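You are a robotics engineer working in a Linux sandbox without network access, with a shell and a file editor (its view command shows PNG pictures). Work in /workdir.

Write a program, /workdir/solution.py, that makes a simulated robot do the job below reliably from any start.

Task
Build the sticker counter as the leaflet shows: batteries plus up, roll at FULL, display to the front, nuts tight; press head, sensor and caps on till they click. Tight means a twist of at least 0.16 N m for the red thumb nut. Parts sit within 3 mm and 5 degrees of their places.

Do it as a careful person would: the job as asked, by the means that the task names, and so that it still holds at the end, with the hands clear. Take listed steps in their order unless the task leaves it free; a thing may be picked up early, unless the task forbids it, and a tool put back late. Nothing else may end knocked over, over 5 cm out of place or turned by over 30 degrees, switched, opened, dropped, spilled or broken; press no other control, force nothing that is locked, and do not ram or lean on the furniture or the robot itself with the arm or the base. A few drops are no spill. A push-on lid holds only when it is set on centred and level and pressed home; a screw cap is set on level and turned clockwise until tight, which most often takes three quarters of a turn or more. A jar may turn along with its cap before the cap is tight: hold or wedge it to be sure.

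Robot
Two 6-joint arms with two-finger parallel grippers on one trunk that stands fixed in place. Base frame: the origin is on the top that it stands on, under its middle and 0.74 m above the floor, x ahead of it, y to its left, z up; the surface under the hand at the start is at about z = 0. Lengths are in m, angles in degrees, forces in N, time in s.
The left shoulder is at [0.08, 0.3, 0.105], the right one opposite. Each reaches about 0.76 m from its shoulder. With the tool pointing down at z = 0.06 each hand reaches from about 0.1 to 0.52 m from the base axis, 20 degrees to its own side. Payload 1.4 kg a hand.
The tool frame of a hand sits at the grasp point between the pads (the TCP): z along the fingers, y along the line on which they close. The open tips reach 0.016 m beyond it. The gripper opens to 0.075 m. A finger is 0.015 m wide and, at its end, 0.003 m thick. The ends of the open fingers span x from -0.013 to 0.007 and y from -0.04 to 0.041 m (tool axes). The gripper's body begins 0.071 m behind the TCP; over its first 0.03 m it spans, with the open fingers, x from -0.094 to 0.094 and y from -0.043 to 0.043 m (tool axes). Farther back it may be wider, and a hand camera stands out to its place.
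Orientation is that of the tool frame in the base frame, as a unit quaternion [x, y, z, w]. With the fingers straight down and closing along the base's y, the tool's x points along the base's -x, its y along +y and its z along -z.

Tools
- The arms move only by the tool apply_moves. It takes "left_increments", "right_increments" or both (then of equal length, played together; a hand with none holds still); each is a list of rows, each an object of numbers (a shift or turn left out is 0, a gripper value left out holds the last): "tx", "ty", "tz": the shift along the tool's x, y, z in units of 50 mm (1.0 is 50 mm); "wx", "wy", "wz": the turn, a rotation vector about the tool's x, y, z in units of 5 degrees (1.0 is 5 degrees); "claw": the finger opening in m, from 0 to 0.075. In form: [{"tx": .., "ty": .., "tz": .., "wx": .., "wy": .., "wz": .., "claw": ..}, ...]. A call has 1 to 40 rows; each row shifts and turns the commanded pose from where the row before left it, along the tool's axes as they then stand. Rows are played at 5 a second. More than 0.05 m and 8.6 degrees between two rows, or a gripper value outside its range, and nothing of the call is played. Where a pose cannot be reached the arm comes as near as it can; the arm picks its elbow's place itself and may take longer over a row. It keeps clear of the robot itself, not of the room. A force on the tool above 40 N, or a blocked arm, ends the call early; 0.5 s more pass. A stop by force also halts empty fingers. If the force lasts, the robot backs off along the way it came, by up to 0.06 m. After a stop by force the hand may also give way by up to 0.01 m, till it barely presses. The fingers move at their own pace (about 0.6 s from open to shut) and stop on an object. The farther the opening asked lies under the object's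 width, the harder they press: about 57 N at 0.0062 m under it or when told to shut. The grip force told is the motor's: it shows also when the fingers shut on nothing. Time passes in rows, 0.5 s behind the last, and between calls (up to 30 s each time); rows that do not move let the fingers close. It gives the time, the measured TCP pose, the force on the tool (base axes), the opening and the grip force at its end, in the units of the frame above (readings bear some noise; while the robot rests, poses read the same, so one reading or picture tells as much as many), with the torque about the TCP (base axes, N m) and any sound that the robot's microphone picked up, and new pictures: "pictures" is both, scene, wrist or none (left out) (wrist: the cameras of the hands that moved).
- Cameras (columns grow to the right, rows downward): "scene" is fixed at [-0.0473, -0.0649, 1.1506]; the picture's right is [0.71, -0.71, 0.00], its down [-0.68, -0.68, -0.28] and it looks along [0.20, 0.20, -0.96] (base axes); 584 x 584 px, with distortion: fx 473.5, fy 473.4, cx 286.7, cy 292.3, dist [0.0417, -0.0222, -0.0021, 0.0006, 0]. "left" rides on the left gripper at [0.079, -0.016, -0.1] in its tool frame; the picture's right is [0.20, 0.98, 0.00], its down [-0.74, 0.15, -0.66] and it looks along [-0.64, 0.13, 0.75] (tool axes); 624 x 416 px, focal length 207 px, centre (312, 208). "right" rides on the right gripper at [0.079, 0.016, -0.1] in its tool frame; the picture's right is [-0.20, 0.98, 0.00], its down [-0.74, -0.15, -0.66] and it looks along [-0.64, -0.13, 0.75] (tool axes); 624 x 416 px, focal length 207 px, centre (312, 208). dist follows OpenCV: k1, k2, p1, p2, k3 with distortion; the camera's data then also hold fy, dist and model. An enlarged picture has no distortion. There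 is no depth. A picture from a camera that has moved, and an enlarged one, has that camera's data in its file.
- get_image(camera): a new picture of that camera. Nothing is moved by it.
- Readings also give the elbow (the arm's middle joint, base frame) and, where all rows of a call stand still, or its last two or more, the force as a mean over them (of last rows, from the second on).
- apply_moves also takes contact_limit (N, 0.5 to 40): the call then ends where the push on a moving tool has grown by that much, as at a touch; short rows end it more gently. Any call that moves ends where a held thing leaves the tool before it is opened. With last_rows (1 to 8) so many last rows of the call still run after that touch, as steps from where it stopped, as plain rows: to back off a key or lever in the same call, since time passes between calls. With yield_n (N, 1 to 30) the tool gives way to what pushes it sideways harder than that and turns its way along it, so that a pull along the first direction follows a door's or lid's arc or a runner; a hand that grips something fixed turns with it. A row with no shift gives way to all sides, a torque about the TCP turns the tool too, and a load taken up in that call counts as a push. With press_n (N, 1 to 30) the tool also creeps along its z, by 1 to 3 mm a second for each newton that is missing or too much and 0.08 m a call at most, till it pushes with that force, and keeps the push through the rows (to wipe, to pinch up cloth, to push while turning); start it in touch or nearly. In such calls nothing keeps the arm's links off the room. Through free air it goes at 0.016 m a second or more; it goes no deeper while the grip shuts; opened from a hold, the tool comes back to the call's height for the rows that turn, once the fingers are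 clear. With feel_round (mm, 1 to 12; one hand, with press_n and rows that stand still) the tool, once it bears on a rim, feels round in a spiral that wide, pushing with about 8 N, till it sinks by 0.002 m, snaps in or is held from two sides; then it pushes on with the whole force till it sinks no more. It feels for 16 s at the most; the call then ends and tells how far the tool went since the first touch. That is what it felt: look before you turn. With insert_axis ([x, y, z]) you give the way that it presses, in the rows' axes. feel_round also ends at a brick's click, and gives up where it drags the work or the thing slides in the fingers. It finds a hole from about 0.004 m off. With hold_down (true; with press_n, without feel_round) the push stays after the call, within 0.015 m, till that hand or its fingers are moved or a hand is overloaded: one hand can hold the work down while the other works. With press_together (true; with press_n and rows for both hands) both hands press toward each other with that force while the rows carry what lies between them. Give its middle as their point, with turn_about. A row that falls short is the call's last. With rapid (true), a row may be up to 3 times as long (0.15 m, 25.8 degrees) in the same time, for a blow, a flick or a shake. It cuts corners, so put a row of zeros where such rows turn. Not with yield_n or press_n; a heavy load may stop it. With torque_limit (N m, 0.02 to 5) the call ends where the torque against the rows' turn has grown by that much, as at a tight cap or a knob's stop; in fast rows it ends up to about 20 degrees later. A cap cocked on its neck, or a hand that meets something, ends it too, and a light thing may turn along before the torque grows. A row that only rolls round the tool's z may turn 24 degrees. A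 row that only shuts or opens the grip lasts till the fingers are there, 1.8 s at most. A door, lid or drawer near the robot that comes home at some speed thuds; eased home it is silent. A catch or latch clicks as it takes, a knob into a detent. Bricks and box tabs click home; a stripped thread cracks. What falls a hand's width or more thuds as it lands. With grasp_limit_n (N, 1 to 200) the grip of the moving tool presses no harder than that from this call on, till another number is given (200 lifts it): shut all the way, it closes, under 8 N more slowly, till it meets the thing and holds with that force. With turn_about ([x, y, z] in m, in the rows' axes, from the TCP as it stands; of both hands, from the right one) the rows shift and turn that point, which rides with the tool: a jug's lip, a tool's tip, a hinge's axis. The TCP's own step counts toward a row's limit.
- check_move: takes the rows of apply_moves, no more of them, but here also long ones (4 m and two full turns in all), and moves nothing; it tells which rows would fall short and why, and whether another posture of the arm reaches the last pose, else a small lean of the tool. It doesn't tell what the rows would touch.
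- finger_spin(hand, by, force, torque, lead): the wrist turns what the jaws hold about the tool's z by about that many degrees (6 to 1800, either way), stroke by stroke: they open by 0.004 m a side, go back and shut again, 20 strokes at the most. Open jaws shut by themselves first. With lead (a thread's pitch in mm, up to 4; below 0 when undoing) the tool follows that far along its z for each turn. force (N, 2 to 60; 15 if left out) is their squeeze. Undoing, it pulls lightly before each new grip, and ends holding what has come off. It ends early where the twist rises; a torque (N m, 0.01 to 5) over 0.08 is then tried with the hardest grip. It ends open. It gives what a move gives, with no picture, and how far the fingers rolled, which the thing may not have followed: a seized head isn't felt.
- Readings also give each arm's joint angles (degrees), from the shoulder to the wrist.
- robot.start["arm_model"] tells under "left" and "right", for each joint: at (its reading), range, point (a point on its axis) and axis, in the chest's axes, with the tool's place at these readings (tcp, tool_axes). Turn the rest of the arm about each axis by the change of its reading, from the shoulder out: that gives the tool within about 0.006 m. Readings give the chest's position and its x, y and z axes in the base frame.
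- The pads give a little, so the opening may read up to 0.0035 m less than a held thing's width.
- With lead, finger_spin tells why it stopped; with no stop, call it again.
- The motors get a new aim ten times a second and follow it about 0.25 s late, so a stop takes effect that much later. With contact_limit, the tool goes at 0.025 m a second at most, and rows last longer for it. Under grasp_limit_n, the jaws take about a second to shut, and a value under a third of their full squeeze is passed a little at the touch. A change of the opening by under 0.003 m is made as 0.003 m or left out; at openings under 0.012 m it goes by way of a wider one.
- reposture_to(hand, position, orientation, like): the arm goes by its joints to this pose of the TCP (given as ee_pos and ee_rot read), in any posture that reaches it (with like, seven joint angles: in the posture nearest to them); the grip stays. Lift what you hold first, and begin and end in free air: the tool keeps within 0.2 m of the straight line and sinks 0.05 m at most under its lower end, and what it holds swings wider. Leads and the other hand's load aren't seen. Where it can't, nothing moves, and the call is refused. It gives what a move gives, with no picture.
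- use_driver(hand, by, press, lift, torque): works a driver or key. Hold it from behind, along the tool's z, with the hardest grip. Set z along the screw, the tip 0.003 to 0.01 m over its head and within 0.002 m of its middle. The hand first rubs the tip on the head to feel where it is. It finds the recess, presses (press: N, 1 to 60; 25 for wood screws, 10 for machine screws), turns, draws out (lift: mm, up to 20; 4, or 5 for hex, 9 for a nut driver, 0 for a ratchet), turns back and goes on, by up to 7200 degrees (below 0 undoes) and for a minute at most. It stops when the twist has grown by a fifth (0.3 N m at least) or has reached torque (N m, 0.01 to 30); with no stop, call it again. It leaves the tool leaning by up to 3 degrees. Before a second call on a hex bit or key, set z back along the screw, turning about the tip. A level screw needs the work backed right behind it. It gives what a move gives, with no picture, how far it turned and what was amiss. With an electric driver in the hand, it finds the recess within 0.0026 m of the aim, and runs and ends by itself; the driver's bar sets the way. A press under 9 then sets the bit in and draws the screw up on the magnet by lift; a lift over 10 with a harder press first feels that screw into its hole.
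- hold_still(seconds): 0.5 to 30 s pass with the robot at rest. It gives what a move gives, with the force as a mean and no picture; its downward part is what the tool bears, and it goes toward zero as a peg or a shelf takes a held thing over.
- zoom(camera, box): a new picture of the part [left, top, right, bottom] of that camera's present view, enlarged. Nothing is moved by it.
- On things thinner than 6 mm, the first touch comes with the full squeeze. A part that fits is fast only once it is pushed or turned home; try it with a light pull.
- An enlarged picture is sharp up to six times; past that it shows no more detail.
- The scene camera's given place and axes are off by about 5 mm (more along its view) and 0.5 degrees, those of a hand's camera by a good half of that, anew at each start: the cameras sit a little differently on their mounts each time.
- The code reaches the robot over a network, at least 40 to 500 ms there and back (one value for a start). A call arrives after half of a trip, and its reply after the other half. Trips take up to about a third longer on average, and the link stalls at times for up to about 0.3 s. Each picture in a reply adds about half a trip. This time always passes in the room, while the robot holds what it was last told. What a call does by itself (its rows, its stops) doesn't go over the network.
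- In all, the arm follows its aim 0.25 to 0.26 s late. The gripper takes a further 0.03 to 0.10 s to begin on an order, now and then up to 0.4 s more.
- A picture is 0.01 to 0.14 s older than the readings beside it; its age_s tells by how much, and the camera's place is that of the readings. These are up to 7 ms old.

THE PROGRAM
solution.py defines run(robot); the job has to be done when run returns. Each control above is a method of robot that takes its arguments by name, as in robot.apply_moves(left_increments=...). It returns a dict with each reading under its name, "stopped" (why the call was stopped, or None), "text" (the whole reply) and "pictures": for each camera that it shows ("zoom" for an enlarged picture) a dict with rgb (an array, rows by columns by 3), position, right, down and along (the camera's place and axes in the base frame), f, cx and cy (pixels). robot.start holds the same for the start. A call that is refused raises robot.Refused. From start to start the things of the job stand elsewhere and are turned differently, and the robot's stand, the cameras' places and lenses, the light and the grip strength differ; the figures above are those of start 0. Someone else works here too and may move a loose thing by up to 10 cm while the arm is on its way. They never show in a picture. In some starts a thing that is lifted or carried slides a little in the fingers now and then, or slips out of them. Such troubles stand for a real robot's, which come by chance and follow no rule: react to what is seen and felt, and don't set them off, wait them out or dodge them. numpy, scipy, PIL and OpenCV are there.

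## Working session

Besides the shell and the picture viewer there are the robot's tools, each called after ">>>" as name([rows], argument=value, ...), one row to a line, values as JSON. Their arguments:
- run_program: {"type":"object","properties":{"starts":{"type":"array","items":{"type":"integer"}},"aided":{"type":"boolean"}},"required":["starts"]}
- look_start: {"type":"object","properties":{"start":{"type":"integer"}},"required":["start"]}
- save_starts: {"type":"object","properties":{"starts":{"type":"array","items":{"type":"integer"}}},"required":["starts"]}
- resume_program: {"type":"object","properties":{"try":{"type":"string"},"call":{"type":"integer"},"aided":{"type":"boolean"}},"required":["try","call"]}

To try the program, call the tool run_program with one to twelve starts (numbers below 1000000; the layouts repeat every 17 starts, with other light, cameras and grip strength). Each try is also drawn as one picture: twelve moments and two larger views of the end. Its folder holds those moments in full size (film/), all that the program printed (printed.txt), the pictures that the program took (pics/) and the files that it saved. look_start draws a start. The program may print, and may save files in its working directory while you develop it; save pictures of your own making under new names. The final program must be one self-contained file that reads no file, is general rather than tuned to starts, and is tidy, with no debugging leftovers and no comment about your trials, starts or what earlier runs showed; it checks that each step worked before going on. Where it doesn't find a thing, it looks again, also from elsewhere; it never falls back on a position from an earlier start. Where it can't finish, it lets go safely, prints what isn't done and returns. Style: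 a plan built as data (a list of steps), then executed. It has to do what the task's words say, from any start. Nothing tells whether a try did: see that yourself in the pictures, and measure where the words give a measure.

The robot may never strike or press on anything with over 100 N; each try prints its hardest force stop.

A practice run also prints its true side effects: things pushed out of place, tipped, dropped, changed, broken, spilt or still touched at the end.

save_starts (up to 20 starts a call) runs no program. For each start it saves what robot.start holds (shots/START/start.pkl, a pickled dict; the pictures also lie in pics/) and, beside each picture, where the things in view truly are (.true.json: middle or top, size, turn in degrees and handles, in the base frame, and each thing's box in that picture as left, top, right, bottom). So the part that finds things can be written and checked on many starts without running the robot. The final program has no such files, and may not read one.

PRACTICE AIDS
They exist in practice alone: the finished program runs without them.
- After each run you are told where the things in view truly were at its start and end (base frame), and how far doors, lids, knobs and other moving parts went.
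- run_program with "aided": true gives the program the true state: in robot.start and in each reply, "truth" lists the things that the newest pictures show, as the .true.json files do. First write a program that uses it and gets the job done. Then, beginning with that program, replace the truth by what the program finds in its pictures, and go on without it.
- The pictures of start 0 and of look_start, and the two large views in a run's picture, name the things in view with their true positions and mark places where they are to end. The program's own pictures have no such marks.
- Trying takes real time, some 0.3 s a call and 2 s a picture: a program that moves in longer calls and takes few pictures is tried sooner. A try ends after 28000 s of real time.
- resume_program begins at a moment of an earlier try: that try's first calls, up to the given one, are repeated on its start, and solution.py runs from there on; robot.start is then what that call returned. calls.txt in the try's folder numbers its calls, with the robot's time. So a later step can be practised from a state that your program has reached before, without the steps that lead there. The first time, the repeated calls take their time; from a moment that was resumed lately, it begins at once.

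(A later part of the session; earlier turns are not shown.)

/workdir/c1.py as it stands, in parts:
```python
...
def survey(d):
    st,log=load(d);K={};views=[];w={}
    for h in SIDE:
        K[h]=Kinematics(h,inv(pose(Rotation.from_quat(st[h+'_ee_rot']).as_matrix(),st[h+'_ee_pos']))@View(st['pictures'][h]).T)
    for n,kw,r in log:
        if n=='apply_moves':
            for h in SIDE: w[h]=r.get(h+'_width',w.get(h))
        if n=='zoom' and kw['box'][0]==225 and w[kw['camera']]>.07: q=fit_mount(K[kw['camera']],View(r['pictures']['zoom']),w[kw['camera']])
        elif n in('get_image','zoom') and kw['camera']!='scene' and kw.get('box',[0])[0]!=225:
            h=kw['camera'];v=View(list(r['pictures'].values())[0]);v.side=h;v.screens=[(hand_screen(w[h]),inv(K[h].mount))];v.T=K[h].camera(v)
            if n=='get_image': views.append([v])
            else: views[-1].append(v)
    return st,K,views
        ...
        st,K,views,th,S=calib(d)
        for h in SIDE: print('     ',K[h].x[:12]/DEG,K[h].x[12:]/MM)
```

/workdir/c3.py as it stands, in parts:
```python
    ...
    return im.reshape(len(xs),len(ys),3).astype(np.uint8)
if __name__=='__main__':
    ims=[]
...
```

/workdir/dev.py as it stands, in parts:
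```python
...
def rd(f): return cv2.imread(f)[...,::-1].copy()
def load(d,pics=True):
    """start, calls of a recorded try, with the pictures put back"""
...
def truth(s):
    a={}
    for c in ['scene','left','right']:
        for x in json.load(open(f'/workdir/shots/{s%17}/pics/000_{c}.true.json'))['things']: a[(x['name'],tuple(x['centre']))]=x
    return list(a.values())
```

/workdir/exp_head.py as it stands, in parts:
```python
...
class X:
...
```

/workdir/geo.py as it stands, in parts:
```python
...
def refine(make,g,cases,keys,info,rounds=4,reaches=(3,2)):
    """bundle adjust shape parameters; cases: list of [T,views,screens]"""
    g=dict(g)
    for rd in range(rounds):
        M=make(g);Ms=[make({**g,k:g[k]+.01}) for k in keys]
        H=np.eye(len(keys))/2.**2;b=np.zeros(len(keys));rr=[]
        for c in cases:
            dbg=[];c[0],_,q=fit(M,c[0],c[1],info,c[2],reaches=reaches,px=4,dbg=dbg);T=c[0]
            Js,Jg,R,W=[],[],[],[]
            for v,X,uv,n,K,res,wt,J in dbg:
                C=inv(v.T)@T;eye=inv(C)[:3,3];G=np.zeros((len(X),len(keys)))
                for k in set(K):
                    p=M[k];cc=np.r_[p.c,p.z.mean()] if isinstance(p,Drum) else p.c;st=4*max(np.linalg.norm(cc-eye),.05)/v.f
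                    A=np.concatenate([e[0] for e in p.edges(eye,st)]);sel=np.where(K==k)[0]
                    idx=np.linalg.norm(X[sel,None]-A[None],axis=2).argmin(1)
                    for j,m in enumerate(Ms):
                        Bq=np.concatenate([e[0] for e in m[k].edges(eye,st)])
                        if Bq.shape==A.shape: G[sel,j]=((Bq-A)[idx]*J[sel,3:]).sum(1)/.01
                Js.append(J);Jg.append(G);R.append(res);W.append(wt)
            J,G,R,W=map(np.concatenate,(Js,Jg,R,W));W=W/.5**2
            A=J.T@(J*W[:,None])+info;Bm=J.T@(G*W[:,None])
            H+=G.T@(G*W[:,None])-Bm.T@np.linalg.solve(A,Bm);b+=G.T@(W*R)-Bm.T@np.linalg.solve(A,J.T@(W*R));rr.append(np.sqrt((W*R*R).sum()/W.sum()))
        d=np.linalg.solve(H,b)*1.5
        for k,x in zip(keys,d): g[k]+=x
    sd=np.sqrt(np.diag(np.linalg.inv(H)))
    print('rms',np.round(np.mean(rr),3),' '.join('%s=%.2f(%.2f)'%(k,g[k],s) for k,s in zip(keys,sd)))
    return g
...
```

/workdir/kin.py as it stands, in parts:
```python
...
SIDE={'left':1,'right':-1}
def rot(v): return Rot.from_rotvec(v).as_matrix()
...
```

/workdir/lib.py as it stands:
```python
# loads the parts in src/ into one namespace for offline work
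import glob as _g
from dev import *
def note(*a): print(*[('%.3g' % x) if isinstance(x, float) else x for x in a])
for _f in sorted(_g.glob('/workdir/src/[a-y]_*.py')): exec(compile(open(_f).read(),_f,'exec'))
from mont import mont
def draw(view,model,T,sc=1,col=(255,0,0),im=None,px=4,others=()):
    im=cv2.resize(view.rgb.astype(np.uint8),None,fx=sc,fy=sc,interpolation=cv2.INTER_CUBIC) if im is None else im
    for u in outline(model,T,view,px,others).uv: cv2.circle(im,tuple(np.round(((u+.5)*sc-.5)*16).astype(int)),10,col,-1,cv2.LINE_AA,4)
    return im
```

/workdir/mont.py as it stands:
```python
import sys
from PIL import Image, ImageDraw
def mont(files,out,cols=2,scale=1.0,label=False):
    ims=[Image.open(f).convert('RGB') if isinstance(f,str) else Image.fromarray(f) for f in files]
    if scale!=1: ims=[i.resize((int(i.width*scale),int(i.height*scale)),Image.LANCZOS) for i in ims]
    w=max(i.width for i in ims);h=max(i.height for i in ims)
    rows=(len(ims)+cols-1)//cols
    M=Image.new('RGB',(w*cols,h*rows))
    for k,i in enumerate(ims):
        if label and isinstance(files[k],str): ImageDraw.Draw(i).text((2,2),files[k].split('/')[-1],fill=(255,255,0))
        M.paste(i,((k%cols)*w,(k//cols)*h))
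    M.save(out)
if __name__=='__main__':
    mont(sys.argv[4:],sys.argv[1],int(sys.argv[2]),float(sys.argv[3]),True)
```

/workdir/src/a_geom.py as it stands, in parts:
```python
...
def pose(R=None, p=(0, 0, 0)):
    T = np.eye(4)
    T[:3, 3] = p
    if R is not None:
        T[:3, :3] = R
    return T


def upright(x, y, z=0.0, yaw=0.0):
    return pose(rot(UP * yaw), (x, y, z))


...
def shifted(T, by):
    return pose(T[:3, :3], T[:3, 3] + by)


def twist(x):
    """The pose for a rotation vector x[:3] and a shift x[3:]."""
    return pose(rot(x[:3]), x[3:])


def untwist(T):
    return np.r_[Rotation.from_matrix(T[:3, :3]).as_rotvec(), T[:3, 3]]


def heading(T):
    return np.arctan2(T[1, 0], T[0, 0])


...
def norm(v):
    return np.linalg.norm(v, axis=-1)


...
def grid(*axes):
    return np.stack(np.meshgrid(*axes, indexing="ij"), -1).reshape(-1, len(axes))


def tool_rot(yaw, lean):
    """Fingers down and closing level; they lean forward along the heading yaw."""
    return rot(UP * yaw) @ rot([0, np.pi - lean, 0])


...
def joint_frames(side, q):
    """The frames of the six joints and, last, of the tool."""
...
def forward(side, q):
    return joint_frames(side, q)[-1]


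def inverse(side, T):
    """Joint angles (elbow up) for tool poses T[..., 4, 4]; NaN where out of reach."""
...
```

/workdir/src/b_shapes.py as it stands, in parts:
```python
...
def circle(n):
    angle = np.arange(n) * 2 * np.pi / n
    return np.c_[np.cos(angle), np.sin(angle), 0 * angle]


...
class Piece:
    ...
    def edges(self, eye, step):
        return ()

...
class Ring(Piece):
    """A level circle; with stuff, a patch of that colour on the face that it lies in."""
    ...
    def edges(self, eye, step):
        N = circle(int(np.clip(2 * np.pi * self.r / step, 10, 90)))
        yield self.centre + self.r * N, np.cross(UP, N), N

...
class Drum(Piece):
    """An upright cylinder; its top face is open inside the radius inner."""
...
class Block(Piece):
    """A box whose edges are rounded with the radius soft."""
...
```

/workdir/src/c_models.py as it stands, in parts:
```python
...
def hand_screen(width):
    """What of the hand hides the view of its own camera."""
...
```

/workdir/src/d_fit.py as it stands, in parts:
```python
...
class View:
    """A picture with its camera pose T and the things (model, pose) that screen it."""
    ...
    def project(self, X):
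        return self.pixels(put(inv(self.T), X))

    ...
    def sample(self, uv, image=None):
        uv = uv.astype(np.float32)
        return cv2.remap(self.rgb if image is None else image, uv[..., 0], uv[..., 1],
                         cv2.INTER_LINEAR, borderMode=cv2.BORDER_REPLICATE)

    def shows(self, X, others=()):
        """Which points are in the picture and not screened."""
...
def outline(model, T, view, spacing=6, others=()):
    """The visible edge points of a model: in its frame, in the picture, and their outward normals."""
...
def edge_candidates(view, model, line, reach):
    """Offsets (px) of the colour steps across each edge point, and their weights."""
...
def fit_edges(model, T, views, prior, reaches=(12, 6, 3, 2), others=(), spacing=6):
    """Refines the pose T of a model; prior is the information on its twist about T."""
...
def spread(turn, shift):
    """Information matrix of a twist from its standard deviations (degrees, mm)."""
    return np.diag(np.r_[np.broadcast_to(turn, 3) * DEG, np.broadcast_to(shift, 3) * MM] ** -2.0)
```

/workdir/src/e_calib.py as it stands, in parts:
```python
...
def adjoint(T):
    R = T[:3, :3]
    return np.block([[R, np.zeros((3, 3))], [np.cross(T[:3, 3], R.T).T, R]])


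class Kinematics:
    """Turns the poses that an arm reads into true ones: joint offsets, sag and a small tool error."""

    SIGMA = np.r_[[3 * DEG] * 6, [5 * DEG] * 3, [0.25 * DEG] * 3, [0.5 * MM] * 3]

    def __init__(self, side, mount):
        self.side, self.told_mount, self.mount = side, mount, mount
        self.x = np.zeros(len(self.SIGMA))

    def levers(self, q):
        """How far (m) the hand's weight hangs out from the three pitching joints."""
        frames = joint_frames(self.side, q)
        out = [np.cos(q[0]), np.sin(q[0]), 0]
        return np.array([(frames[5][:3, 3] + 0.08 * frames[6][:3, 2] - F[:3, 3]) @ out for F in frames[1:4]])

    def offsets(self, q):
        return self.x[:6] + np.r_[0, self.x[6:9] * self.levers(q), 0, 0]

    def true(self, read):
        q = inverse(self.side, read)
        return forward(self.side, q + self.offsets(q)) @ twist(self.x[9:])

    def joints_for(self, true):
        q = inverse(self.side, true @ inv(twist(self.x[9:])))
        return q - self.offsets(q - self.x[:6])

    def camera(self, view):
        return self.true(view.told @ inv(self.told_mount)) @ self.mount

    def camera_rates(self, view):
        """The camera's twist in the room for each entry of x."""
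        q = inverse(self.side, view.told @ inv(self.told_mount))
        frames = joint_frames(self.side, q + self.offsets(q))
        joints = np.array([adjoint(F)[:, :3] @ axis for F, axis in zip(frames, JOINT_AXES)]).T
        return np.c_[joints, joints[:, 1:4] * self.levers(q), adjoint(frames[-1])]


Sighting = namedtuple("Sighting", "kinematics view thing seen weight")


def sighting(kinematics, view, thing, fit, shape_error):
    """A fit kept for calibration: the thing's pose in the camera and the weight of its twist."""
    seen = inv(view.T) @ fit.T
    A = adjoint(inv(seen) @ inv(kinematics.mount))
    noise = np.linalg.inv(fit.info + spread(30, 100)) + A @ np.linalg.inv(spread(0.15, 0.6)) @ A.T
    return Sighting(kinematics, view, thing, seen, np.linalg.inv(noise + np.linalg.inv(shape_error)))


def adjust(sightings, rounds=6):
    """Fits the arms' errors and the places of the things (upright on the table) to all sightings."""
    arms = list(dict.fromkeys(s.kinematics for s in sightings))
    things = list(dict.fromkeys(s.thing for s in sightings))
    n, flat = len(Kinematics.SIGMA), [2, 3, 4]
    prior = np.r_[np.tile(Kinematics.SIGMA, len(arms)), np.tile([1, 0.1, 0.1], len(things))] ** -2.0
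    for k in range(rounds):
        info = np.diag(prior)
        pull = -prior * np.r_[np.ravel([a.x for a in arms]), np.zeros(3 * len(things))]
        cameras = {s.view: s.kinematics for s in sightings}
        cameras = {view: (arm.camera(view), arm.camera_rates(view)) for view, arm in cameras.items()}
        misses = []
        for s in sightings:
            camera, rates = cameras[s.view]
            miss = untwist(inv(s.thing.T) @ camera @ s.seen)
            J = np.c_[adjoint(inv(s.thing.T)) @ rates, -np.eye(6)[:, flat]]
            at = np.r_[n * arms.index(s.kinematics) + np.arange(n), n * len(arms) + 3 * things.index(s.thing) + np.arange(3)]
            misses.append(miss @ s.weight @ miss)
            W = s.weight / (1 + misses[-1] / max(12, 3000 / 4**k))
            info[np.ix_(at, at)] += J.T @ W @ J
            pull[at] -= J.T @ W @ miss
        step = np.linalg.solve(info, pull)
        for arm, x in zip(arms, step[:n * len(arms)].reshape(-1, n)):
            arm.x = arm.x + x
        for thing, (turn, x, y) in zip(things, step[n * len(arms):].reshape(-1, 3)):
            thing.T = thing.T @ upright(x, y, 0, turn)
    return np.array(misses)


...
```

```bash
cd /workdir && cat > c4.py <<'E'
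from lib import *
from scipy.optimize import least_squares
out=pickle.load(open('c2.pkl','rb'));D={}
for s,h,q,dq,seen,W,mount,B in out: D.setdefault((s,h),[]).append((q,seen,np.linalg.cholesky(W).T,mount,B))
K=Kinematics('left',np.eye(4))
tot={}
for (s,h),v in D.items():
    if len(v)<5: continue
    st=pickle.load(open(f'shots/{s}/start.pkl','rb'));T0=pose(Rotation.from_quat(st[h+'_ee_rot']).as_matrix(),st[h+'_ee_pos']);K.side=h
    def true(x,q,mode):
        dq=x[:6].copy()
        if mode>0: dq[1:4]+=x[9:12]*(K.levers(q)-K.levers(inverse(h,T0)))
        return shifted(forward(h,q+dq),x[6:9])@twist(np.r_[x[12:15],0,0,0])
    def res(x,mode,raw=False):
        r=[];E=[]
        for q,seen,L,mount,B in v:
            Bt=B@upright(x[15],x[16],0,x[17]);r+=list(L@untwist(inv(Bt)@true(x,q,mode)@mount@seen));E.append(untwist(inv(true(x,q,mode))@Bt@inv(seen)@inv(mount)))
        if raw: return np.array(E)/([DEG]*3+[MM]*3)
        return np.r_[r,x[:6]/(3*DEG),x[6:9]/.03,x[9:12]/(8*DEG),x[12:15]/(.2*DEG),x[15:17]/.0004,x[17]/(.3*DEG)]
    for mode in(0,1):
        f=least_squares(res,np.zeros(18),args=(mode,),x_scale=.01);x=f.x;E=res(x,mode,True);tot.setdefault(mode,[]).append(E)
        if mode: print(s,h[0],len(v),'chi %.0f %.0f'%(c0,2*f.cost),'dq',(x[:6]/DEG).round(1),'shift',(x[6:9]/MM).round(),'flex',(x[9:12]/DEG).round(1),'err@start',((true(x,inverse(h,T0),mode)-T0)[:3,3]/MM).round(1))
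        c0=2*f.cost
for m in tot: print(m,np.concatenate(tot[m]).std(0))
print(np.mean([E*[SIDE['right'],1,1,1,1,1] for E in tot[1] if len(E)==7],0))
E
python3 c4.py
```

```text
0 l 5 chi 44 41 dq [-0.3  0.2 -2.   0.5  1.4 -4.3] shift [-5.  1. -7.] flex [-0.1  2.9  2.9] err@start [-0.1 -0.2 -0.2]
1 l 7 chi 32 28 dq [-0.2 -0.2 -0.9  1.7  0.7 -1.9] shift [ 3.  1. -5.] flex [0.8 2.5 1.5] err@start [-0.8  0.3  0.2]
10 r 7 chi 44 38 dq [-0.3 -0.3 -0.5  1.5  0.3  3.6] shift [ 4. -1. -5.] flex [0.1 2.4 3.7] err@start [-0.1  0.9 -0. ]
11 r 7 chi 31 28 dq [ 0.3  0.2 -1.6 -0.7 -1.3  2. ] shift [-9.  0. -4.] flex [-0.4 -0.3  5. ] err@start [-0.4 -0.6 -0.4]
14 l 5 chi 21 18 dq [ 0.2 -0.  -0.2 -0.5  1.7 -1.7] shift [-5. -4. -1.] flex [-0.1  2.9  1.9] err@start [-2.   1.4 -0.1]
15 r 7 chi 73 49 dq [ 0.5 -0.1  1.2  4.3 -1.3 -1.5] shift [22.  2. -1.] flex [1.  3.3 7.8] err@start [-0.2  0.3 -0.4]
2 l 5 chi 32 24 dq [ 0.7  0.1 -1.4  0.9 -0.7 -1.6] shift [-4. -1. -5.] flex [-0.8 -0.1  9. ] err@start [-2.9  0.4  0.5]
3 l 5 chi 50 46 dq [ 0.6  0.4 -1.7  2.6 -1.4 -3.9] shift [ 4.  3. -6.] flex [-0.5  3.5  4. ] err@start [-0.2 -0.7  0.2]
6 l 7 chi 15 13 dq [ 0.7  0.3 -2.1 -0.3 -2.   1.3] shift [-10.  -0.  -6.] flex [0.6 1.2 2. ] err@start [-1.  -0.5 -0.5]
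8 r 7 chi 53 50 dq [-0.4  0.4 -2.  -0.5  1.1 -1.9] shift [-11.  -0.  -6.] flex [-0.7 -0.4  4.5] err@start [-4.3 -9.9  0. ]
9 r 7 chi 41 30 dq [ 0.  -0.4 -0.2  2.9  1.3 -0.5] shift [12. -4. -4.] flex [0.3 4.  4.1] err@start [ 0.4 -0.3  1. ]
0 [0.26 0.21 0.13 0.62 0.43 0.71]
1 [0.25 0.18 0.13 0.46 0.51 0.71]
[[ 0.05  0.08 -0.02  0.24 -0.15 -0.23]
 [ 0.09 -0.12  0.1  -0.22 -0.1  -0.34]
 [ 0.07 -0.06  0.06 -0.29 -0.02 -0.27]
 [-0.13 -0.03 -0.06  0.01  0.16 -0.13]
 [-0.05 -0.13 -0.04 -0.39  0.31  0.04]
 [-0.25  0.32 -0.05  0.6   0.05  1.37]
 [ 0.    0.16 -0.01 -0.68  0.43  0.5 ]]
```

```bash
cd /workdir && cat > c5.py <<'E'
from lib import *
from scipy.optimize import least_squares
out=pickle.load(open('c2.pkl','rb'));D={}
for s,h,q,dq,seen,W,mount,B in out: D.setdefault((s,h),[]).append((q,seen,np.linalg.cholesky(W).T,mount,B))
D={k:v for k,v in D.items() if len(v)==7}
K=Kinematics('left',np.eye(4))
for s in range(17):
    st=pickle.load(open(f'shots/{s}/start.pkl','rb'));print(s,st['left_ee_pos'],st['right_ee_pos']) if s in(0,2,8,9,16) else 0
def feats(h,q,prev):
    K.side=h;F=joint_frames(h,q);com=put(F[6],[-.02,0,-.1]);tq=np.array([(f[:3,:3]@a)@np.cross(com-f[:3,3],-UP) for f,a in zip(F,JOINT_AXES)])
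    return tq,np.clip((q-prev)/(.5*DEG),-1,1)
for (s,h),v in D.items():
    prev=np.array([0,-5.5,102,84,0,0])*DEG
    for i,e in enumerate(v): v[i]=e+feats(h,e[0],prev);prev=e[0]
for mode in('','f','b','fb'):
    def res(X,raw=False):
        r=[];E=[];g=X[:12]
        for i,((s,h),v) in enumerate(D.items()):
            x=X[12+15*i:][:15]
            for q,seen,L,mount,B,tq,sg in v:
                dq=x[:6]+('f' in mode)*g[:6]*(tq-v[2][5])+('b' in mode)*g[6:]*sg
                T=shifted(forward(h,q+dq),x[6:9])@twist(np.r_[x[9:12],0,0,0]);Bt=B@upright(x[12],x[13],0,x[14])
                r+=list(L@untwist(inv(Bt)@T@mount@seen));E.append(untwist(inv(T)@Bt@inv(seen)@inv(mount)))
            r+=list(np.r_[x[:6]/(3*DEG),x[6:9]/.03,x[9:12]/(.2*DEG),x[12:14]/.0004,x[14]/(.3*DEG)])
        if raw: return np.array(E)/([DEG]*3+[MM]*3)
        return np.r_[r,g[:6]/(20*DEG),g[6:]/DEG]
    f=least_squares(res,np.zeros(12+15*len(D)),x_scale=.01,max_nfev=5);print(mode,'chi %.0f'%(2*f.cost),res(f.x,True).std(0),f.x[:12]/DEG)
E
python3 c5.py
```

```text
0 [0.398, 0.2973, 0.1354] [0.3986, -0.2975, 0.1308]
2 [0.3983, 0.2975, 0.1324] [0.3989, -0.2976, 0.1312]
8 [0.3994, 0.2976, 0.1322] [0.1587, -0.5397, 0.1315]
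9 [0.3999, 0.2974, 0.118] [0.3991, -0.2975, 0.1307]
16 [0.3982, 0.2975, 0.1317] [0.3991, -0.297, 0.1306]
 chi 387 [0.25 0.23 0.13 0.89 0.58 0.72] [0. 0. 0. 0. 0. 0. 0. 0. 0. 0. 0. 0.]
f chi 373 [0.25 0.22 0.13 0.89 0.61 0.71] [ 0.    0.61  0.42  0.44 -0.06 -0.    0.    0.    0.   -0.    0.    0.  ]
b chi 313 [0.21 0.22 0.12 0.71 0.6  0.73] [ 0.    0.    0.    0.    0.    0.   -0.09  0.05  0.04 -0.1  -0.1  -0.05]
fb chi 309 [0.21 0.22 0.12 0.71 0.61 0.73] [ 0.    0.29  0.27  0.28 -0.15 -0.   -0.09  0.03  0.03 -0.1  -0.1  -0.05]
```

```bash
cd /workdir && python3 - <<'E'
s=open('src/e_calib.py').read()
a=s.index('class Kinematics');b=s.index('Sighting = ')
s=s[:a]+'''class Kinematics:
    """Turns the poses that an arm reads into true ones.

    x holds six joint offsets, the sag of three joints, a shift beyond the one that makes the
    tool's place right at the home pose, and a small turn of the tool.
    """

    SIGMA = np.r_[0.7, 0.7, 1.5, 3, 2, 3, 2, 4, 5, 1.5, 1.5, 1.5, 0.25, 0.25, 0.25] * np.repeat([DEG, MM, DEG], [9, 3, 3])

    def __init__(self, side, mount):
        self.side, self.told_mount, self.mount = side, mount, mount
        self.home = inverse(side, pose(tool_rot(0, 0), (0.4, 0.3 * SIDE[side], 0.135)))
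        self.set(np.zeros(len(self.SIGMA)))

    def set(self, x):
        self.x, self.turn = x, pose(rot(x[12:]))
        drift = forward(self.side, self.home + self.offsets(self.home)) - forward(self.side, self.home)
        self.shift = x[9:12] - drift[:3, 3]

    @staticmethod
    def levers(q):
        """How far (m) the hand's weight hangs out from the three pitching joints."""
        upper, fore, hand = (q[..., 1:k].sum(-1) for k in (2, 3, 4))
        wrist = 0.13 * np.sin(hand)
        elbow = wrist + 0.245 * np.sin(fore) - 0.06 * np.cos(fore)
        return np.stack([elbow + 0.264 * np.sin(upper), elbow, wrist], -1)

    def offsets(self, q):
        return self.x[:6] + (self.x[6:9] * (self.levers(q) - self.levers(self.home))) @ np.eye(6)[1:4]

    def true(self, read):
        q = inverse(self.side, read)
        return shifted(forward(self.side, q + self.offsets(q)), self.shift) @ self.turn

    def joints_for(self, true):
        q = inverse(self.side, pose(None, -self.shift) @ true @ inv(self.turn))
        return q - self.offsets(q - self.x[:6])

    def camera(self, view):
        return self.true(view.told @ inv(self.told_mount)) @ self.mount

    def camera_rates(self, view):
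        """The camera's twist in the room for each entry of x."""
        def joint_twists(q):
            frames = [shifted(F, self.shift) for F in joint_frames(self.side, q + self.offsets(q))]
            return np.array([adjoint(F)[:, :3] @ axis for F, axis in zip(frames, JOINT_AXES)]).T, frames[-1]

        q = inverse(self.side, view.told @ inv(self.told_mount))
        (joints, tool), (at_home, home) = joint_twists(q), joint_twists(self.home)
        drift = np.eye(6)[:, 3:] @ (adjoint(pose(None, -home[:3, 3])) @ at_home)[3:]
        sag = joints[:, 1:4] * (self.levers(q) - self.levers(self.home))
        return np.c_[joints - drift, sag, np.eye(6)[:, 3:], adjoint(tool)[:, :3]]


'''+s[b:]
s=s.replace("arm.x = arm.x + x","arm.set(arm.x + x)").replace("spread(0.15, 0.6)","spread(0.2, 0.6)")
open('src/e_calib.py','w').write(s)
s=open('c1.py').read()
s=s.replace("        for h in SIDE: print('     ',K[h].x[:12]/DEG,K[h].x[12:]/MM)","        pickle.dump((K,th.T,[[(v.side,v.T,v.memo.get('file')) for v in vs] for vs in views]),open(d+'/cal.pkl','wb'))")
s=s.replace("v.side=h;","v.side=h;v.memo['file']=list(r['pictures'].values())[0]['file'];")
open('c1.py','w').write(s)
E
python3 c1.py
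```

```text
0 guess [-10.  -5.] -3 flip 0.45 final [ 0.43 -0.17] 0.0 chi lllllrrr [ 6  1  2 18  2  1  1  6] 8s
1 guess [  1. -12.] 2 flip 0.44 final [ 0.42 -0.8 ] -0.1 chi lllllllrrr [1 3 1 1 1 9 2 0 2 4] 9s
10 guess [-5.  0.] 3 flip 0.46 final [0.61 0.64] -0.1 chi llrrrrrrr [ 4  6  1  5  1  1  1 14  3] 8s
11 guess [-4.  1.] -1 flip 0.45 final [0.4  1.97] 0.1 chi lllrrrrrrr [ 5  2  3  1  3  1  1  2 10  2] 9s
14 guess [-3. -3.] -2 flip 0.43 final [ 0.17 -1.18] -0.5 chi lllllrrr [2 1 5 3 3 0 2 7] 8s
15 guess [15.  0.] -6 flip 0.43 final [-0.45 -0.1 ] 0.2 chi llrrrrrrr [ 2  1  3  4  2  3  3 18  5] 9s
2 guess [3. 4.] -3 flip 0.46 final [0.71 0.45] -0.6 chi lllllrrr [4 5 2 7 3 2 3 5] 8s
3 guess [0. 0.] -3 flip 0.49 final [ 0.51 -0.21] -0.1 chi lllllrrr [10  1  4 16  4  1  2  2] 9s
6 guess [-7. 17.] 0 flip 0.47 final [0.58 0.46] -0.2 chi lllllllrrr [1 2 1 0 1 3 1 1 1 1] 8s
7 guess [6. 4.] 1 flip 0.43 final [ 1.05 -0.19] -0.3 chi lllrrrr [ 2  3  6  1  7 15  1] 8s
8 guess [-3. -6.] -4 flip 0.43 final [1.16 1.36] 0.4 chi llrrrrrrr [ 3  2  1  4  2  2  3 20  8] 8s
9 guess [ 2. -4.] 2 flip 0.46 final [0.26 0.78] -0.2 chi llrrrrrrr [ 2  1  2  3  1  1  2 10  2] 8s
```

```bash
cd /workdir && cat > ds.py <<'E'
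from lib import *
KIND={'brass thrust bush':'bush','orange reel platter':'platter','clear top flange':'flange','full sticker roll':'roll','empty card core':'core','white guide roller':'roller','green battery':'battery','red thumb nut':'nut'}
def kind(n): return KIND.get(n,'cap' if 'cap' in n else n)
def dataset(d):
    K,B,V=pickle.load(open(d+'/cal.pkl','rb'));views=[]
    for vs in V:
        for h,T,f in vs:
            p=json.load(open(f[:-3]+'json'));p['rgb']=rd(f);v=View(p);v.T=T;v.side=h;v.file=f;v.screens=[(hand_screen(0),inv(K[h].mount))];views.append(v)
    s=int(d.split('start')[1])
    return K,B,views,[(kind(t['name']),upright(*t['centre'][:2],0,t['yaw']*DEG),t) for t in truth(s) if 'base' not in t['name']]
def crop(v,X,r,out=200):
    c=v.project(np.array([X]))[0];k=r*v.f/put(inv(v.T),X)[2]*2/out
    return cv2.warpAffine(v.rgb,np.array([[k,0,c[0]-k*out/2],[0,k,c[1]-k*out/2]]),(out,out),flags=cv2.WARP_INVERSE_MAP|cv2.INTER_CUBIC).clip(0,255).astype(np.uint8),k,c
RUNS=sorted(glob.glob('/workdir/runs/006_*'))
if __name__=='__main__':
    ims={}
    for d in RUNS:
        K,B,views,P=dataset(d)
        for k,T,t in P:
            X=np.array(t['centre']);c=[(put(inv(v.T),X)[2]/v.f,i) for i,v in enumerate(views) if v.shows(X+np.array([[0,0,0],[.02,0,0],[-.02,0,0],[0,.02,0],[0,-.02,0]])).all()]
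            if c: ims.setdefault(k,[]).append((min(c)[0],crop(views[min(c)[1]],X,.62*max(t['size'])+.004)[0]))
    print({k:len(v) for k,v in ims.items()},{t['name'] for s in range(17) for t in truth(s)})
    mont([sorted(v,key=lambda a:a[0])[min(i*2,len(v)-1)][1] for i in range(4) for k,v in ims.items()],'v/a.png',len(ims),1)
E
python3 ds.py
```

```text
{'bush': 22, 'platter': 24, 'flange': 24, 'roll': 12, 'core': 12, 'roller': 34, 'battery': 23, 'nut': 24, 'cap': 5} {'sticker counter base', 'red thumb nut', 'clear top flange', 'orange reel platter', 'brass thrust bush', 'green battery', 'black pin cap', 'empty card core', 'full sticker roll', 'white guide roller'}
```

View /workdir/v/a.png

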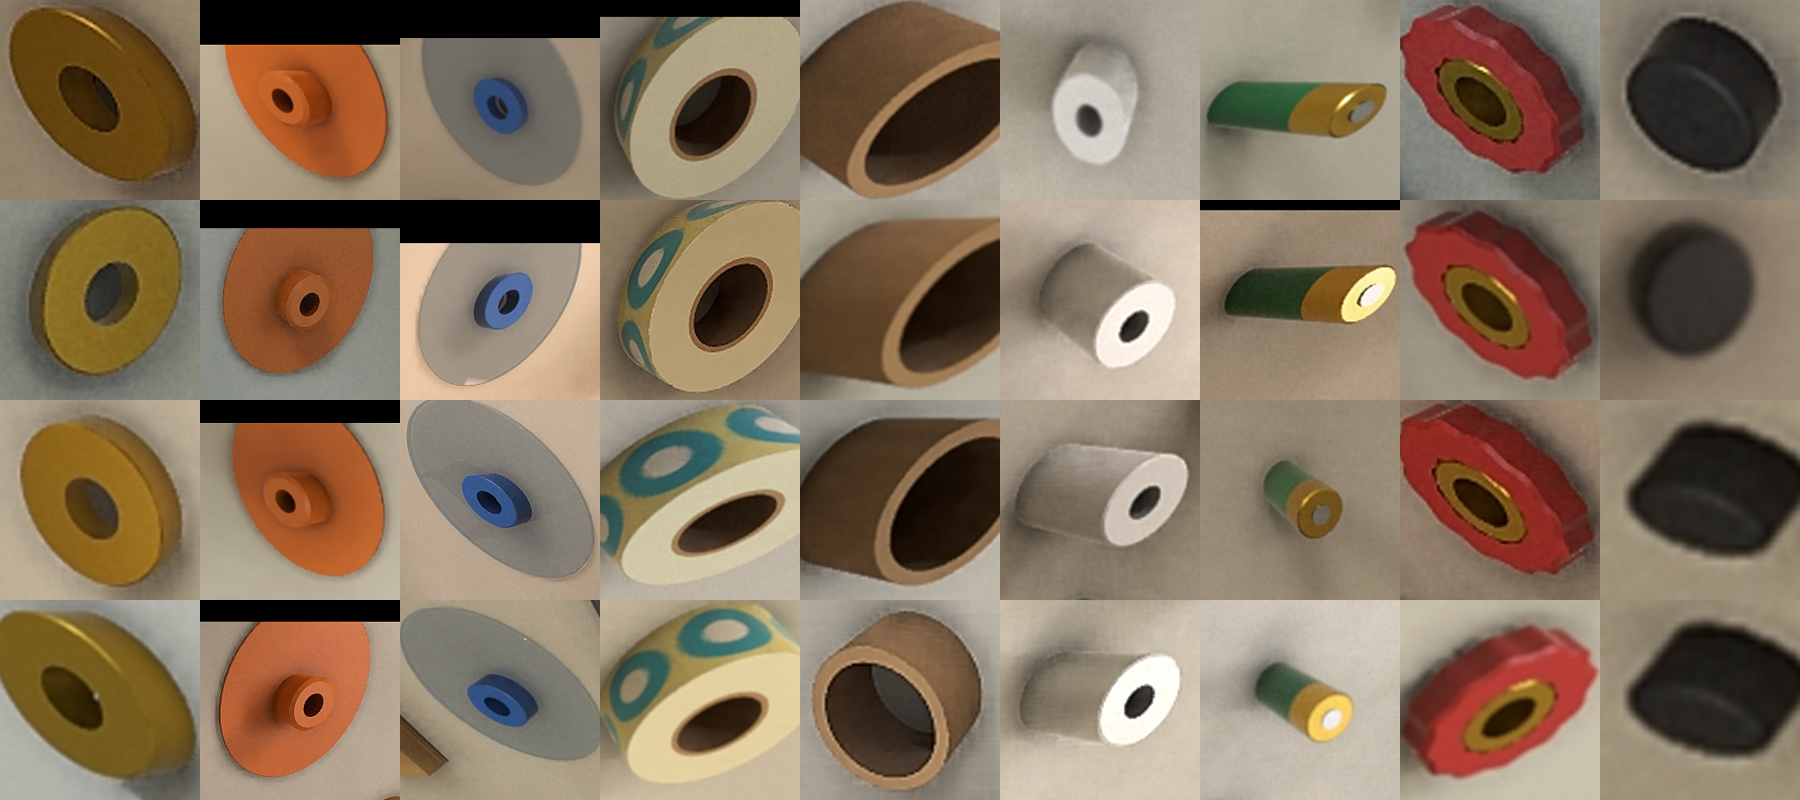

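```bash
cd /workdir && cat > ds2.py <<'E'
from ds import *
ims=[]
for s,X in [(15,(.445,-.285,.028)),(8,(.515,-.41,.028)),(15,(.455,-.362,.028)),(8,(.245,-.143,.028))]:
    K,B,views,P=dataset(f'/workdir/runs/006_start{s}');X=np.array(X)
    c=sorted([(put(inv(v.T),X)[2]/v.f,i) for i,v in enumerate(views) if v.f>300 and v.shows(X+np.array([[0,0,.03],[.02,0,0],[-.02,0,0],[0,.02,0],[0,-.02,0]])).all()])
    ims+=[crop(views[c[min(i,len(c)-1)][1]],X,.06,280)[0] for i in range(6)]
mont(ims,'v/a.png',6,1)
E
python3 ds2.py
```

```text
(no output)
```

View /workdir/v/a.png

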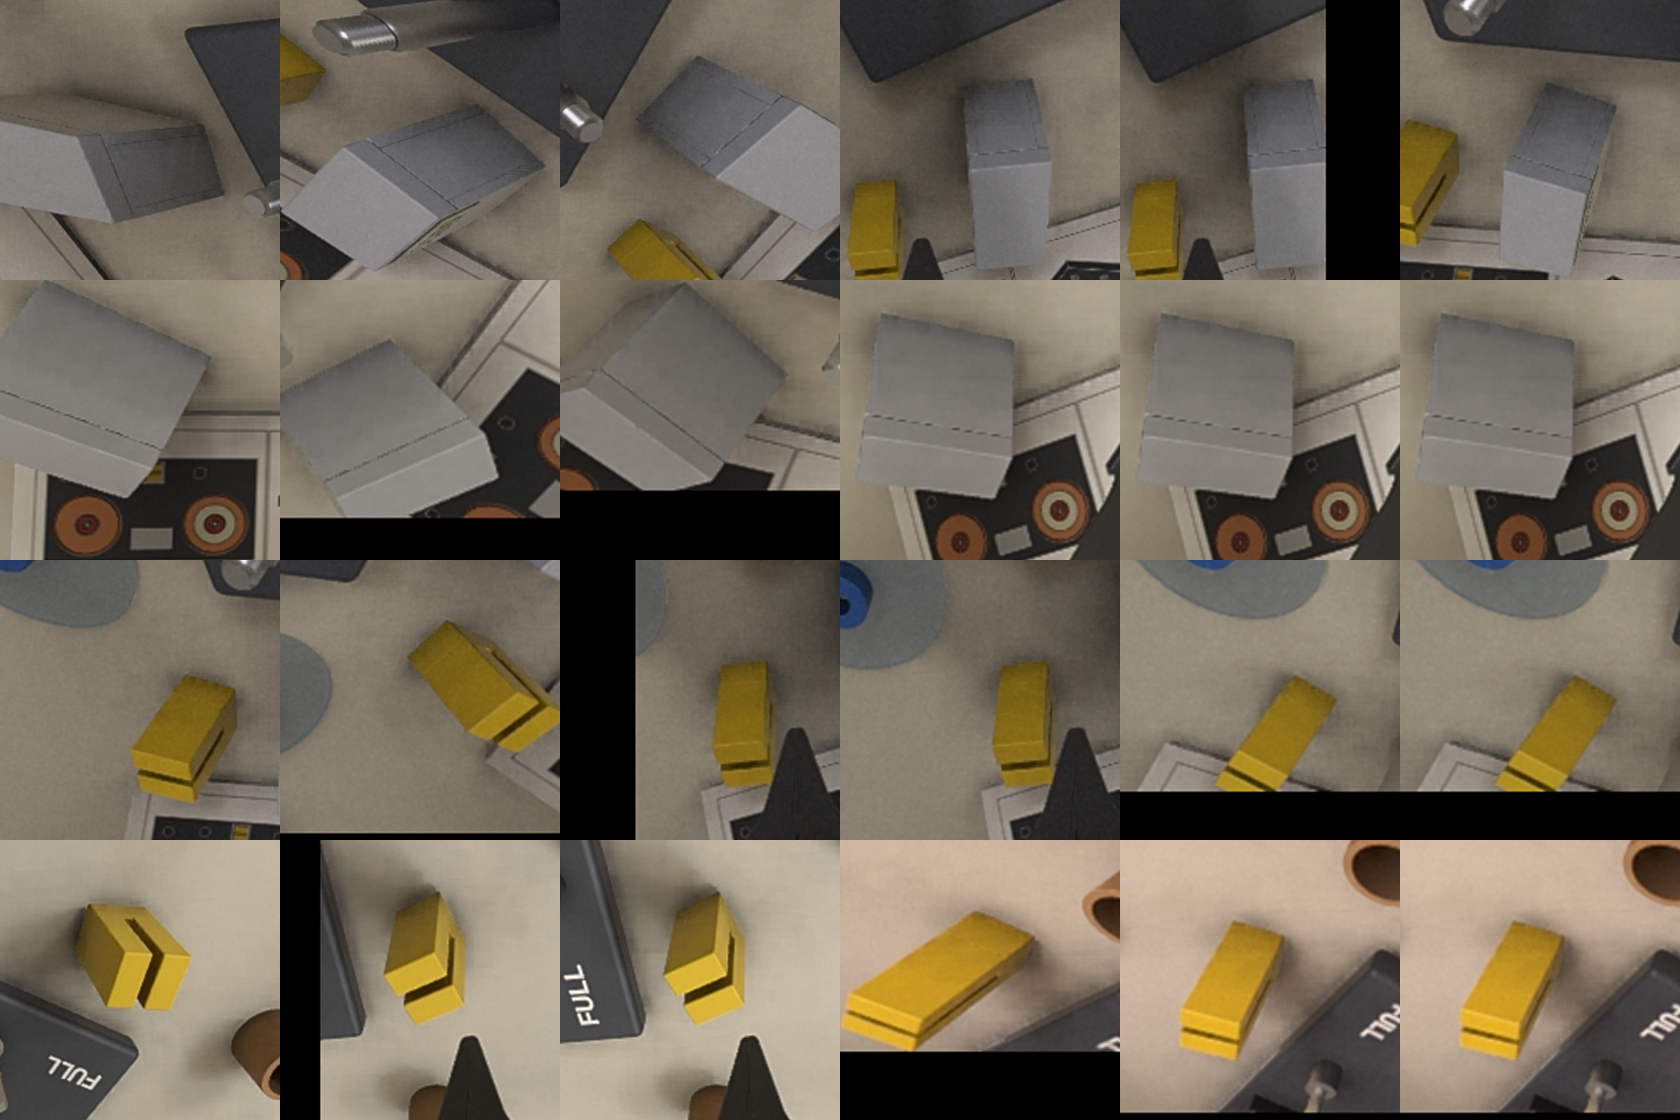

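```bash
cd /workdir && cat > geo2.py <<'E'
from ds import *
def pts(piece,eye,step): 
    e=[x[0] for x in piece.edges(eye,step)];return np.concatenate(e) if e else np.zeros((0,3))
def refine(make,g,cases,keys,prior,rounds=5,reaches=(3,2),sd=2.):
    g=dict(g)
    for rnd in range(rounds):
        M=make(g);Ms=[make({**g,k:g[k]+.01}) for k in keys];H=np.eye(len(keys))/sd**2;b=np.zeros(len(keys));rr=[];sup=[]
        for T0,v in cases:
            f=fit_edges(M,T0,[v],prior,reaches,spacing=3);T=f.T;L=outline(M,T,v,3)
            if len(L.X)<20 or f.support<.4: continue
            sup.append(f.support);off,wt=edge_candidates(v,M,L,4);sg=2. if rnd<rounds-2 else 1.;sh=wt*np.exp(-.5*(off/sg)**2);tot=sh.sum(1);r=(sh*off).sum(1)/(tot+1e-9);W=tot/(tot+.15)/1.5**2
            C=inv(v.T)@T;eye=inv(C)[:3,3];Xc=put(C,L.X);rate=np.c_[L.normal,-(L.normal*Xc[:,:2]).sum(1)/Xc[:,2]]@C[:3,:3]*v.f/Xc[:,2:];J=np.c_[np.cross(L.X,rate),rate]
            G=np.zeros((len(r),len(keys)))
            for k in set(L.piece):
                st=3*max(norm(M[k].centre-eye),.05)/v.f;A=pts(M[k],eye,st);sel=np.where(L.piece==k)[0];idx=norm(L.X[sel,None]-A[None]).argmin(1)
                for j,m in enumerate(Ms):
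                    Bq=pts(m[k],eye,st)
                    if Bq.shape==A.shape: G[sel,j]=((Bq-A)[idx]*rate[sel]).sum(1)/.01
            A=J.T@(J*W[:,None])+prior;Bm=J.T@(G*W[:,None]);e=J.T@(W*r)-prior@untwist(inv(T0)@T)
            H+=G.T@(G*W[:,None])-Bm.T@np.linalg.solve(A,Bm);b+=G.T@(W*r)-Bm.T@np.linalg.solve(A,e);rr.append(np.sqrt((W*r*r).sum()/W.sum()))
        for k,x in zip(keys,np.linalg.solve(H,b)*1.3): g[k]+=x
    print('n',len(rr),'rms %.2f sup %.2f'%(np.mean(rr),np.mean(sup)),' '.join('%s=%.2f(%.2f)'%(k,g[k],s) for k,s in zip(keys,np.sqrt(np.diag(np.linalg.inv(H))))))
    return g
def overlay(v,M,T,r,out=220):
    X=put(T,np.mean([p.centre for p in M],0));im,k,c=crop(v,X,r,out)
    for u in outline(M,T,v,3*k+1).uv: cv2.circle(im,tuple(np.round(((u-c)/k+out/2)*16).astype(int)),8,(255,0,255),-1,cv2.LINE_AA,4)
    return im
MAKE={
'bush':(lambda g:[Drum(g['r'],g['z0'],g['z1'],'brass',rims=(True,False)),Ring(g['rt'],12),Ring(g['b'],12)],dict(r=14,z0=.5,z1=11.3,rt=13.3,b=5.6),['r','z0','z1','rt','b']),
'platter':(lambda g:[Drum(g['R'],g['z0'],g['t'],'o'),Drum(g['r'],g['t'],g['z1'],'o'),Ring(g['rt'],36),Ring(g['b'],36)],dict(R=45,z0=0,t=3,r=12,z1=33,rt=10.5,b=5.6),['R','t','r','z1','rt','b']),
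'flange':(lambda g:[Drum(g['R'],0,g['t'],'o',rims=(False,True)),Drum(g['r'],g['z0'],g['z1'],'o'),Ring(g['b'],15)],dict(R=42,t=3,r=12,z0=3,z1=15,b=5.6),['R','t','r','z0','z1','b']),
'roll':(lambda g:[Drum(g['r'],0,g['h'],'o'),Ring(g['c'],g['h']),Ring(g['b'],g['h'])],dict(r=29,h=34,c=16,b=13.5),['r','h','c','b']),
'core':(lambda g:[Drum(g['r'],0,g['h'],'o'),Ring(g['b'],g['h'])],dict(r=16,h=34,b=13.5),['r','h','b']),
'roller':(lambda g:[Drum(g['r'],0,g['h'],'o'),Ring(g['b'],g['h'])],dict(r=9,h=36,b=3.5),['r','h','b']),
'battery':(lambda g:[Drum(g['r'],0,g['m'],'o'),Drum(g['r'],g['m'],g['h'],'o',rims=(False,True)),Ring(g['b'],50)],dict(r=7,m=35,h=48.5,b=2.7),['r','m','h','b']),
'nut':(lambda g:[Drum(g['r'],g['z0'],g['h'],'o'),Ring(g['c'],g['h2']),Ring(g['b'],g['h2'])],dict(r=13.5,z0=0,h=12,h2=13,c=7,b=4.5),['r','z0','h','h2','c','b']),
'cap':(lambda g:[Drum(g['r'],0,g['h'],'o')],dict(r=7.5,h=11.5),['r','h']),
}
if __name__=='__main__':
    cases={k:[] for k in MAKE}
    for d in RUNS:
        K,B,views,P=dataset(d)
        for k,T,t in P:
            X=np.array(t['centre']);c=[(norm(X-v.T[:3,3]),i) for i,v in enumerate(views) if v.f>300 and v.shows(X+np.array([[0,0,0],[.02,0,0],[-.02,0,0],[0,.02,0],[0,-.02,0]])).all()]
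            cases[k]+=[(dd,T,views[i]) for dd,i in sorted(c)[:3]]
            cases[k]=sorted(cases[k],key=lambda a:a[0])[:24]
    ims=[]
    for k,(mk,g,keys) in MAKE.items():
        print(k,end=' ');C=[c[1:] for c in cases[k]];P=spread([.4,.4,.01],[2,2,.7]);g=refine(mk,g,C,keys,P,8,(4,2))
        ims.append([overlay(v,mk(g),fit_edges(mk(g),T,[v],P,(4,2)).T,{'platter':.055,'flange':.05,'roll':.045,'battery':.035,'core':.03,'roller':.028}.get(k,.022),200) for T,v in C[::5][:2]])
    mont([im[i] for i in range(2) for im in ims],'v/a.png',9,1)
E
python3 geo2.py
```

```text
bush n 22 rms 0.39 sup 0.80 r=13.66(0.05) z0=-0.42(0.24) z1=11.30(2.00) rt=13.81(0.04) b=5.16(0.06)
platter n 24 rms 0.42 sup 0.72 R=45.49(0.03) t=0.50(0.10) r=12.25(0.02) z1=32.42(0.14) rt=10.44(0.04) b=5.10(0.04)
flange n 24 rms 0.43 sup 0.71 R=42.41(0.04) t=2.04(0.18) r=11.91(0.03) z0=3.01(0.23) z1=14.23(0.18) b=5.05(0.05)
roll n 24 rms 0.54 sup 0.71 r=28.85(0.03) h=33.75(0.11) c=12.73(0.04) b=12.73(0.04)
core n 24 rms 0.36 sup 0.77 r=15.73(0.03) h=33.70(0.13) b=12.57(0.04)
roller n 24 rms 0.41 sup 0.75 r=8.95(0.03) h=35.54(0.23) b=3.02(0.06)
battery n 24 rms 0.42 sup 0.79 r=6.78(0.03) m=33.72(0.20) h=48.22(0.15) b=2.61(0.07)
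nut n 24 rms 0.45 sup 0.80 r=13.42(0.04) z0=2.70(0.52) h=11.49(0.50) h2=12.48(0.50) c=7.13(0.06) b=4.08(0.07)
cap n 15 rms 0.42 sup 0.79 r=7.24(0.06) h=10.73(0.32)
```

View /workdir/v/a.png

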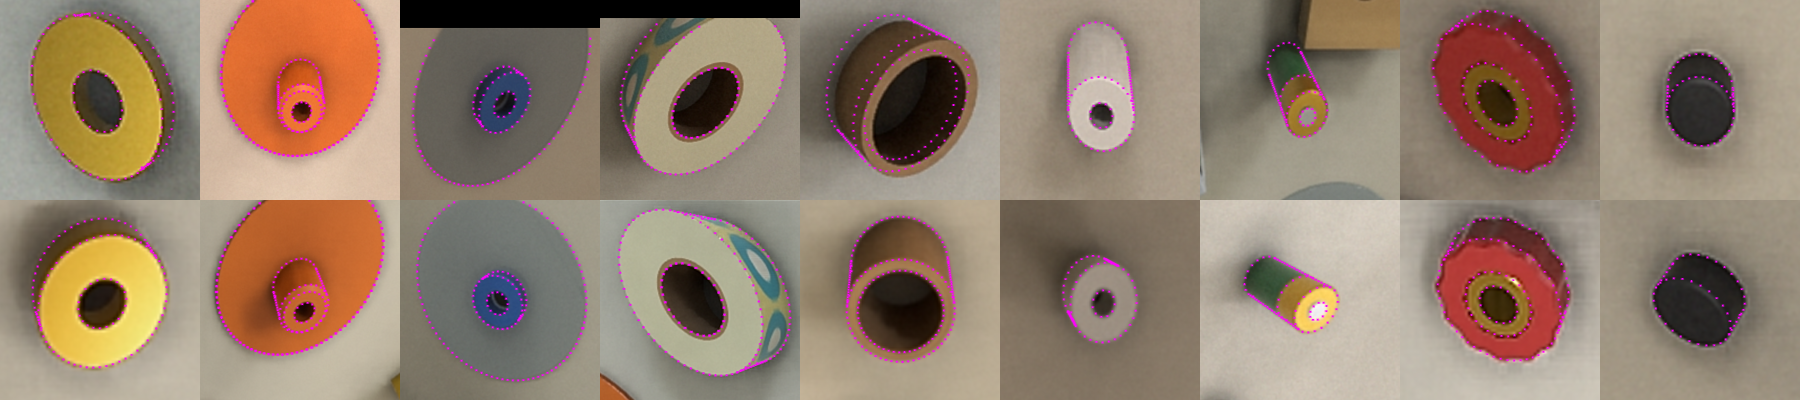

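```bash
cd /workdir && cat > geo3.py <<'E'
from geo2 import *
head=lambda g:[Block(g['a'],g['b'],0,g['h'],'grey')]
sens=lambda g:[Block(g['a'],(g['b']-g['s'])/2,0,g['h'],'y',y=k*(g['b']+g['s'])/4) for k in(-1,1)]+[Block(g['a']-1,g['s']+2,0,g['m'],'y')]
cases={'head':[],'sens':[]}
for s,X,k in [(15,(.445,-.285,.028),'head'),(8,(.515,-.41,.028),'head'),(15,(.455,-.362,.028),'sens'),(8,(.245,-.143,.028),'sens')]:
    K,B,views,P=dataset(f'/workdir/runs/006_start{s}');X=np.array(X)
    c=sorted([(put(inv(v.T),X)[2]/v.f,i) for i,v in enumerate(views) if v.f>300 and v.shows(X+np.array([[0,0,.03],[.02,0,0],[-.02,0,0],[0,.02,0],[0,-.02,0]])).all()])[:8]
    V=[views[i] for _,i in c];G=[]
    for v in V:
        L=cv2.GaussianBlur(np.log(v.rgb+20),(0,0),2.5);G.append(np.dstack([cv2.Sobel(L,cv2.CV_32F,1,0),cv2.Sobel(L,cv2.CV_32F,0,1)]))
    sh=grid(np.arange(-24,25,2)*MM,np.arange(-24,25,2)*MM,[0]);best=(-1,)
    for h in(50,55,60,65,70):
      for yaw in np.arange(0,180,6)*DEG:
        M=head(dict(a=53,b=29,h=h)) if k=='head' else sens(dict(a=23,b=27,s=5,m=20,h=h));T=upright(*X[:2],0,yaw);sc=0
        for v,g in zip(V,G):
            L=outline(M,T,v,8);uv=v.project(put(T,L.X)[None]+sh[:,None]);a=v.sample(uv,g[...,:3]);b=v.sample(uv,g[...,3:]);sc=sc+np.minimum(norm(a*L.normal[:,:1]+b*L.normal[:,1:]),.4).mean(1)
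        if sc.max()>best[0]: best=(sc.max(),h,shifted(T,sh[sc.argmax()]))
    print(k,best[:2],best[2][:3,3]*1000,heading(best[2])/DEG);cases[k]+=[(best[2],v) for v in V];hh=best[1]
    cases[k+'h']=hh
ims=[]
for k,mk,g in(('head',head,dict(a=53,b=29,h=cases['headh'])),('sens',sens,dict(a=23,b=27,s=5,m=20,h=cases['sensh']))):
    P=spread([.4,.4,3],[2,2,.7]);g=refine(mk,g,cases[k],[x for x in g if x!='m'],P,10,(5,3,2))
    ims+=[overlay(v,mk(g),fit_edges(mk(g),T,[v],P,(5,3,2)).T,.06,280) for T,v in cases[k][::3][:6]]
mont(ims,'v/a.png',6,1)
E
python3 geo3.py
```

```text
head (np.float64(1.7126517915069293), 60) [ 463. -281.    0.] 162.0
head (np.float64(1.0034359387037208), 50) [ 539. -388.    0.] 156.0
sens (np.float64(1.9320047472947035), 50) [ 477. -352.    0.] 72.0
sens (np.float64(1.9396952874429876), 55) [ 239. -155.    0.] 18.0
n 7 rms 0.52 sup 0.51 a=53.52(1.03) b=31.01(0.11) h=53.65(0.32)
n 10 rms 0.43 sup 0.74 a=21.36(0.10) b=25.56(0.20) s=4.42(0.18) h=53.05(0.24)
```

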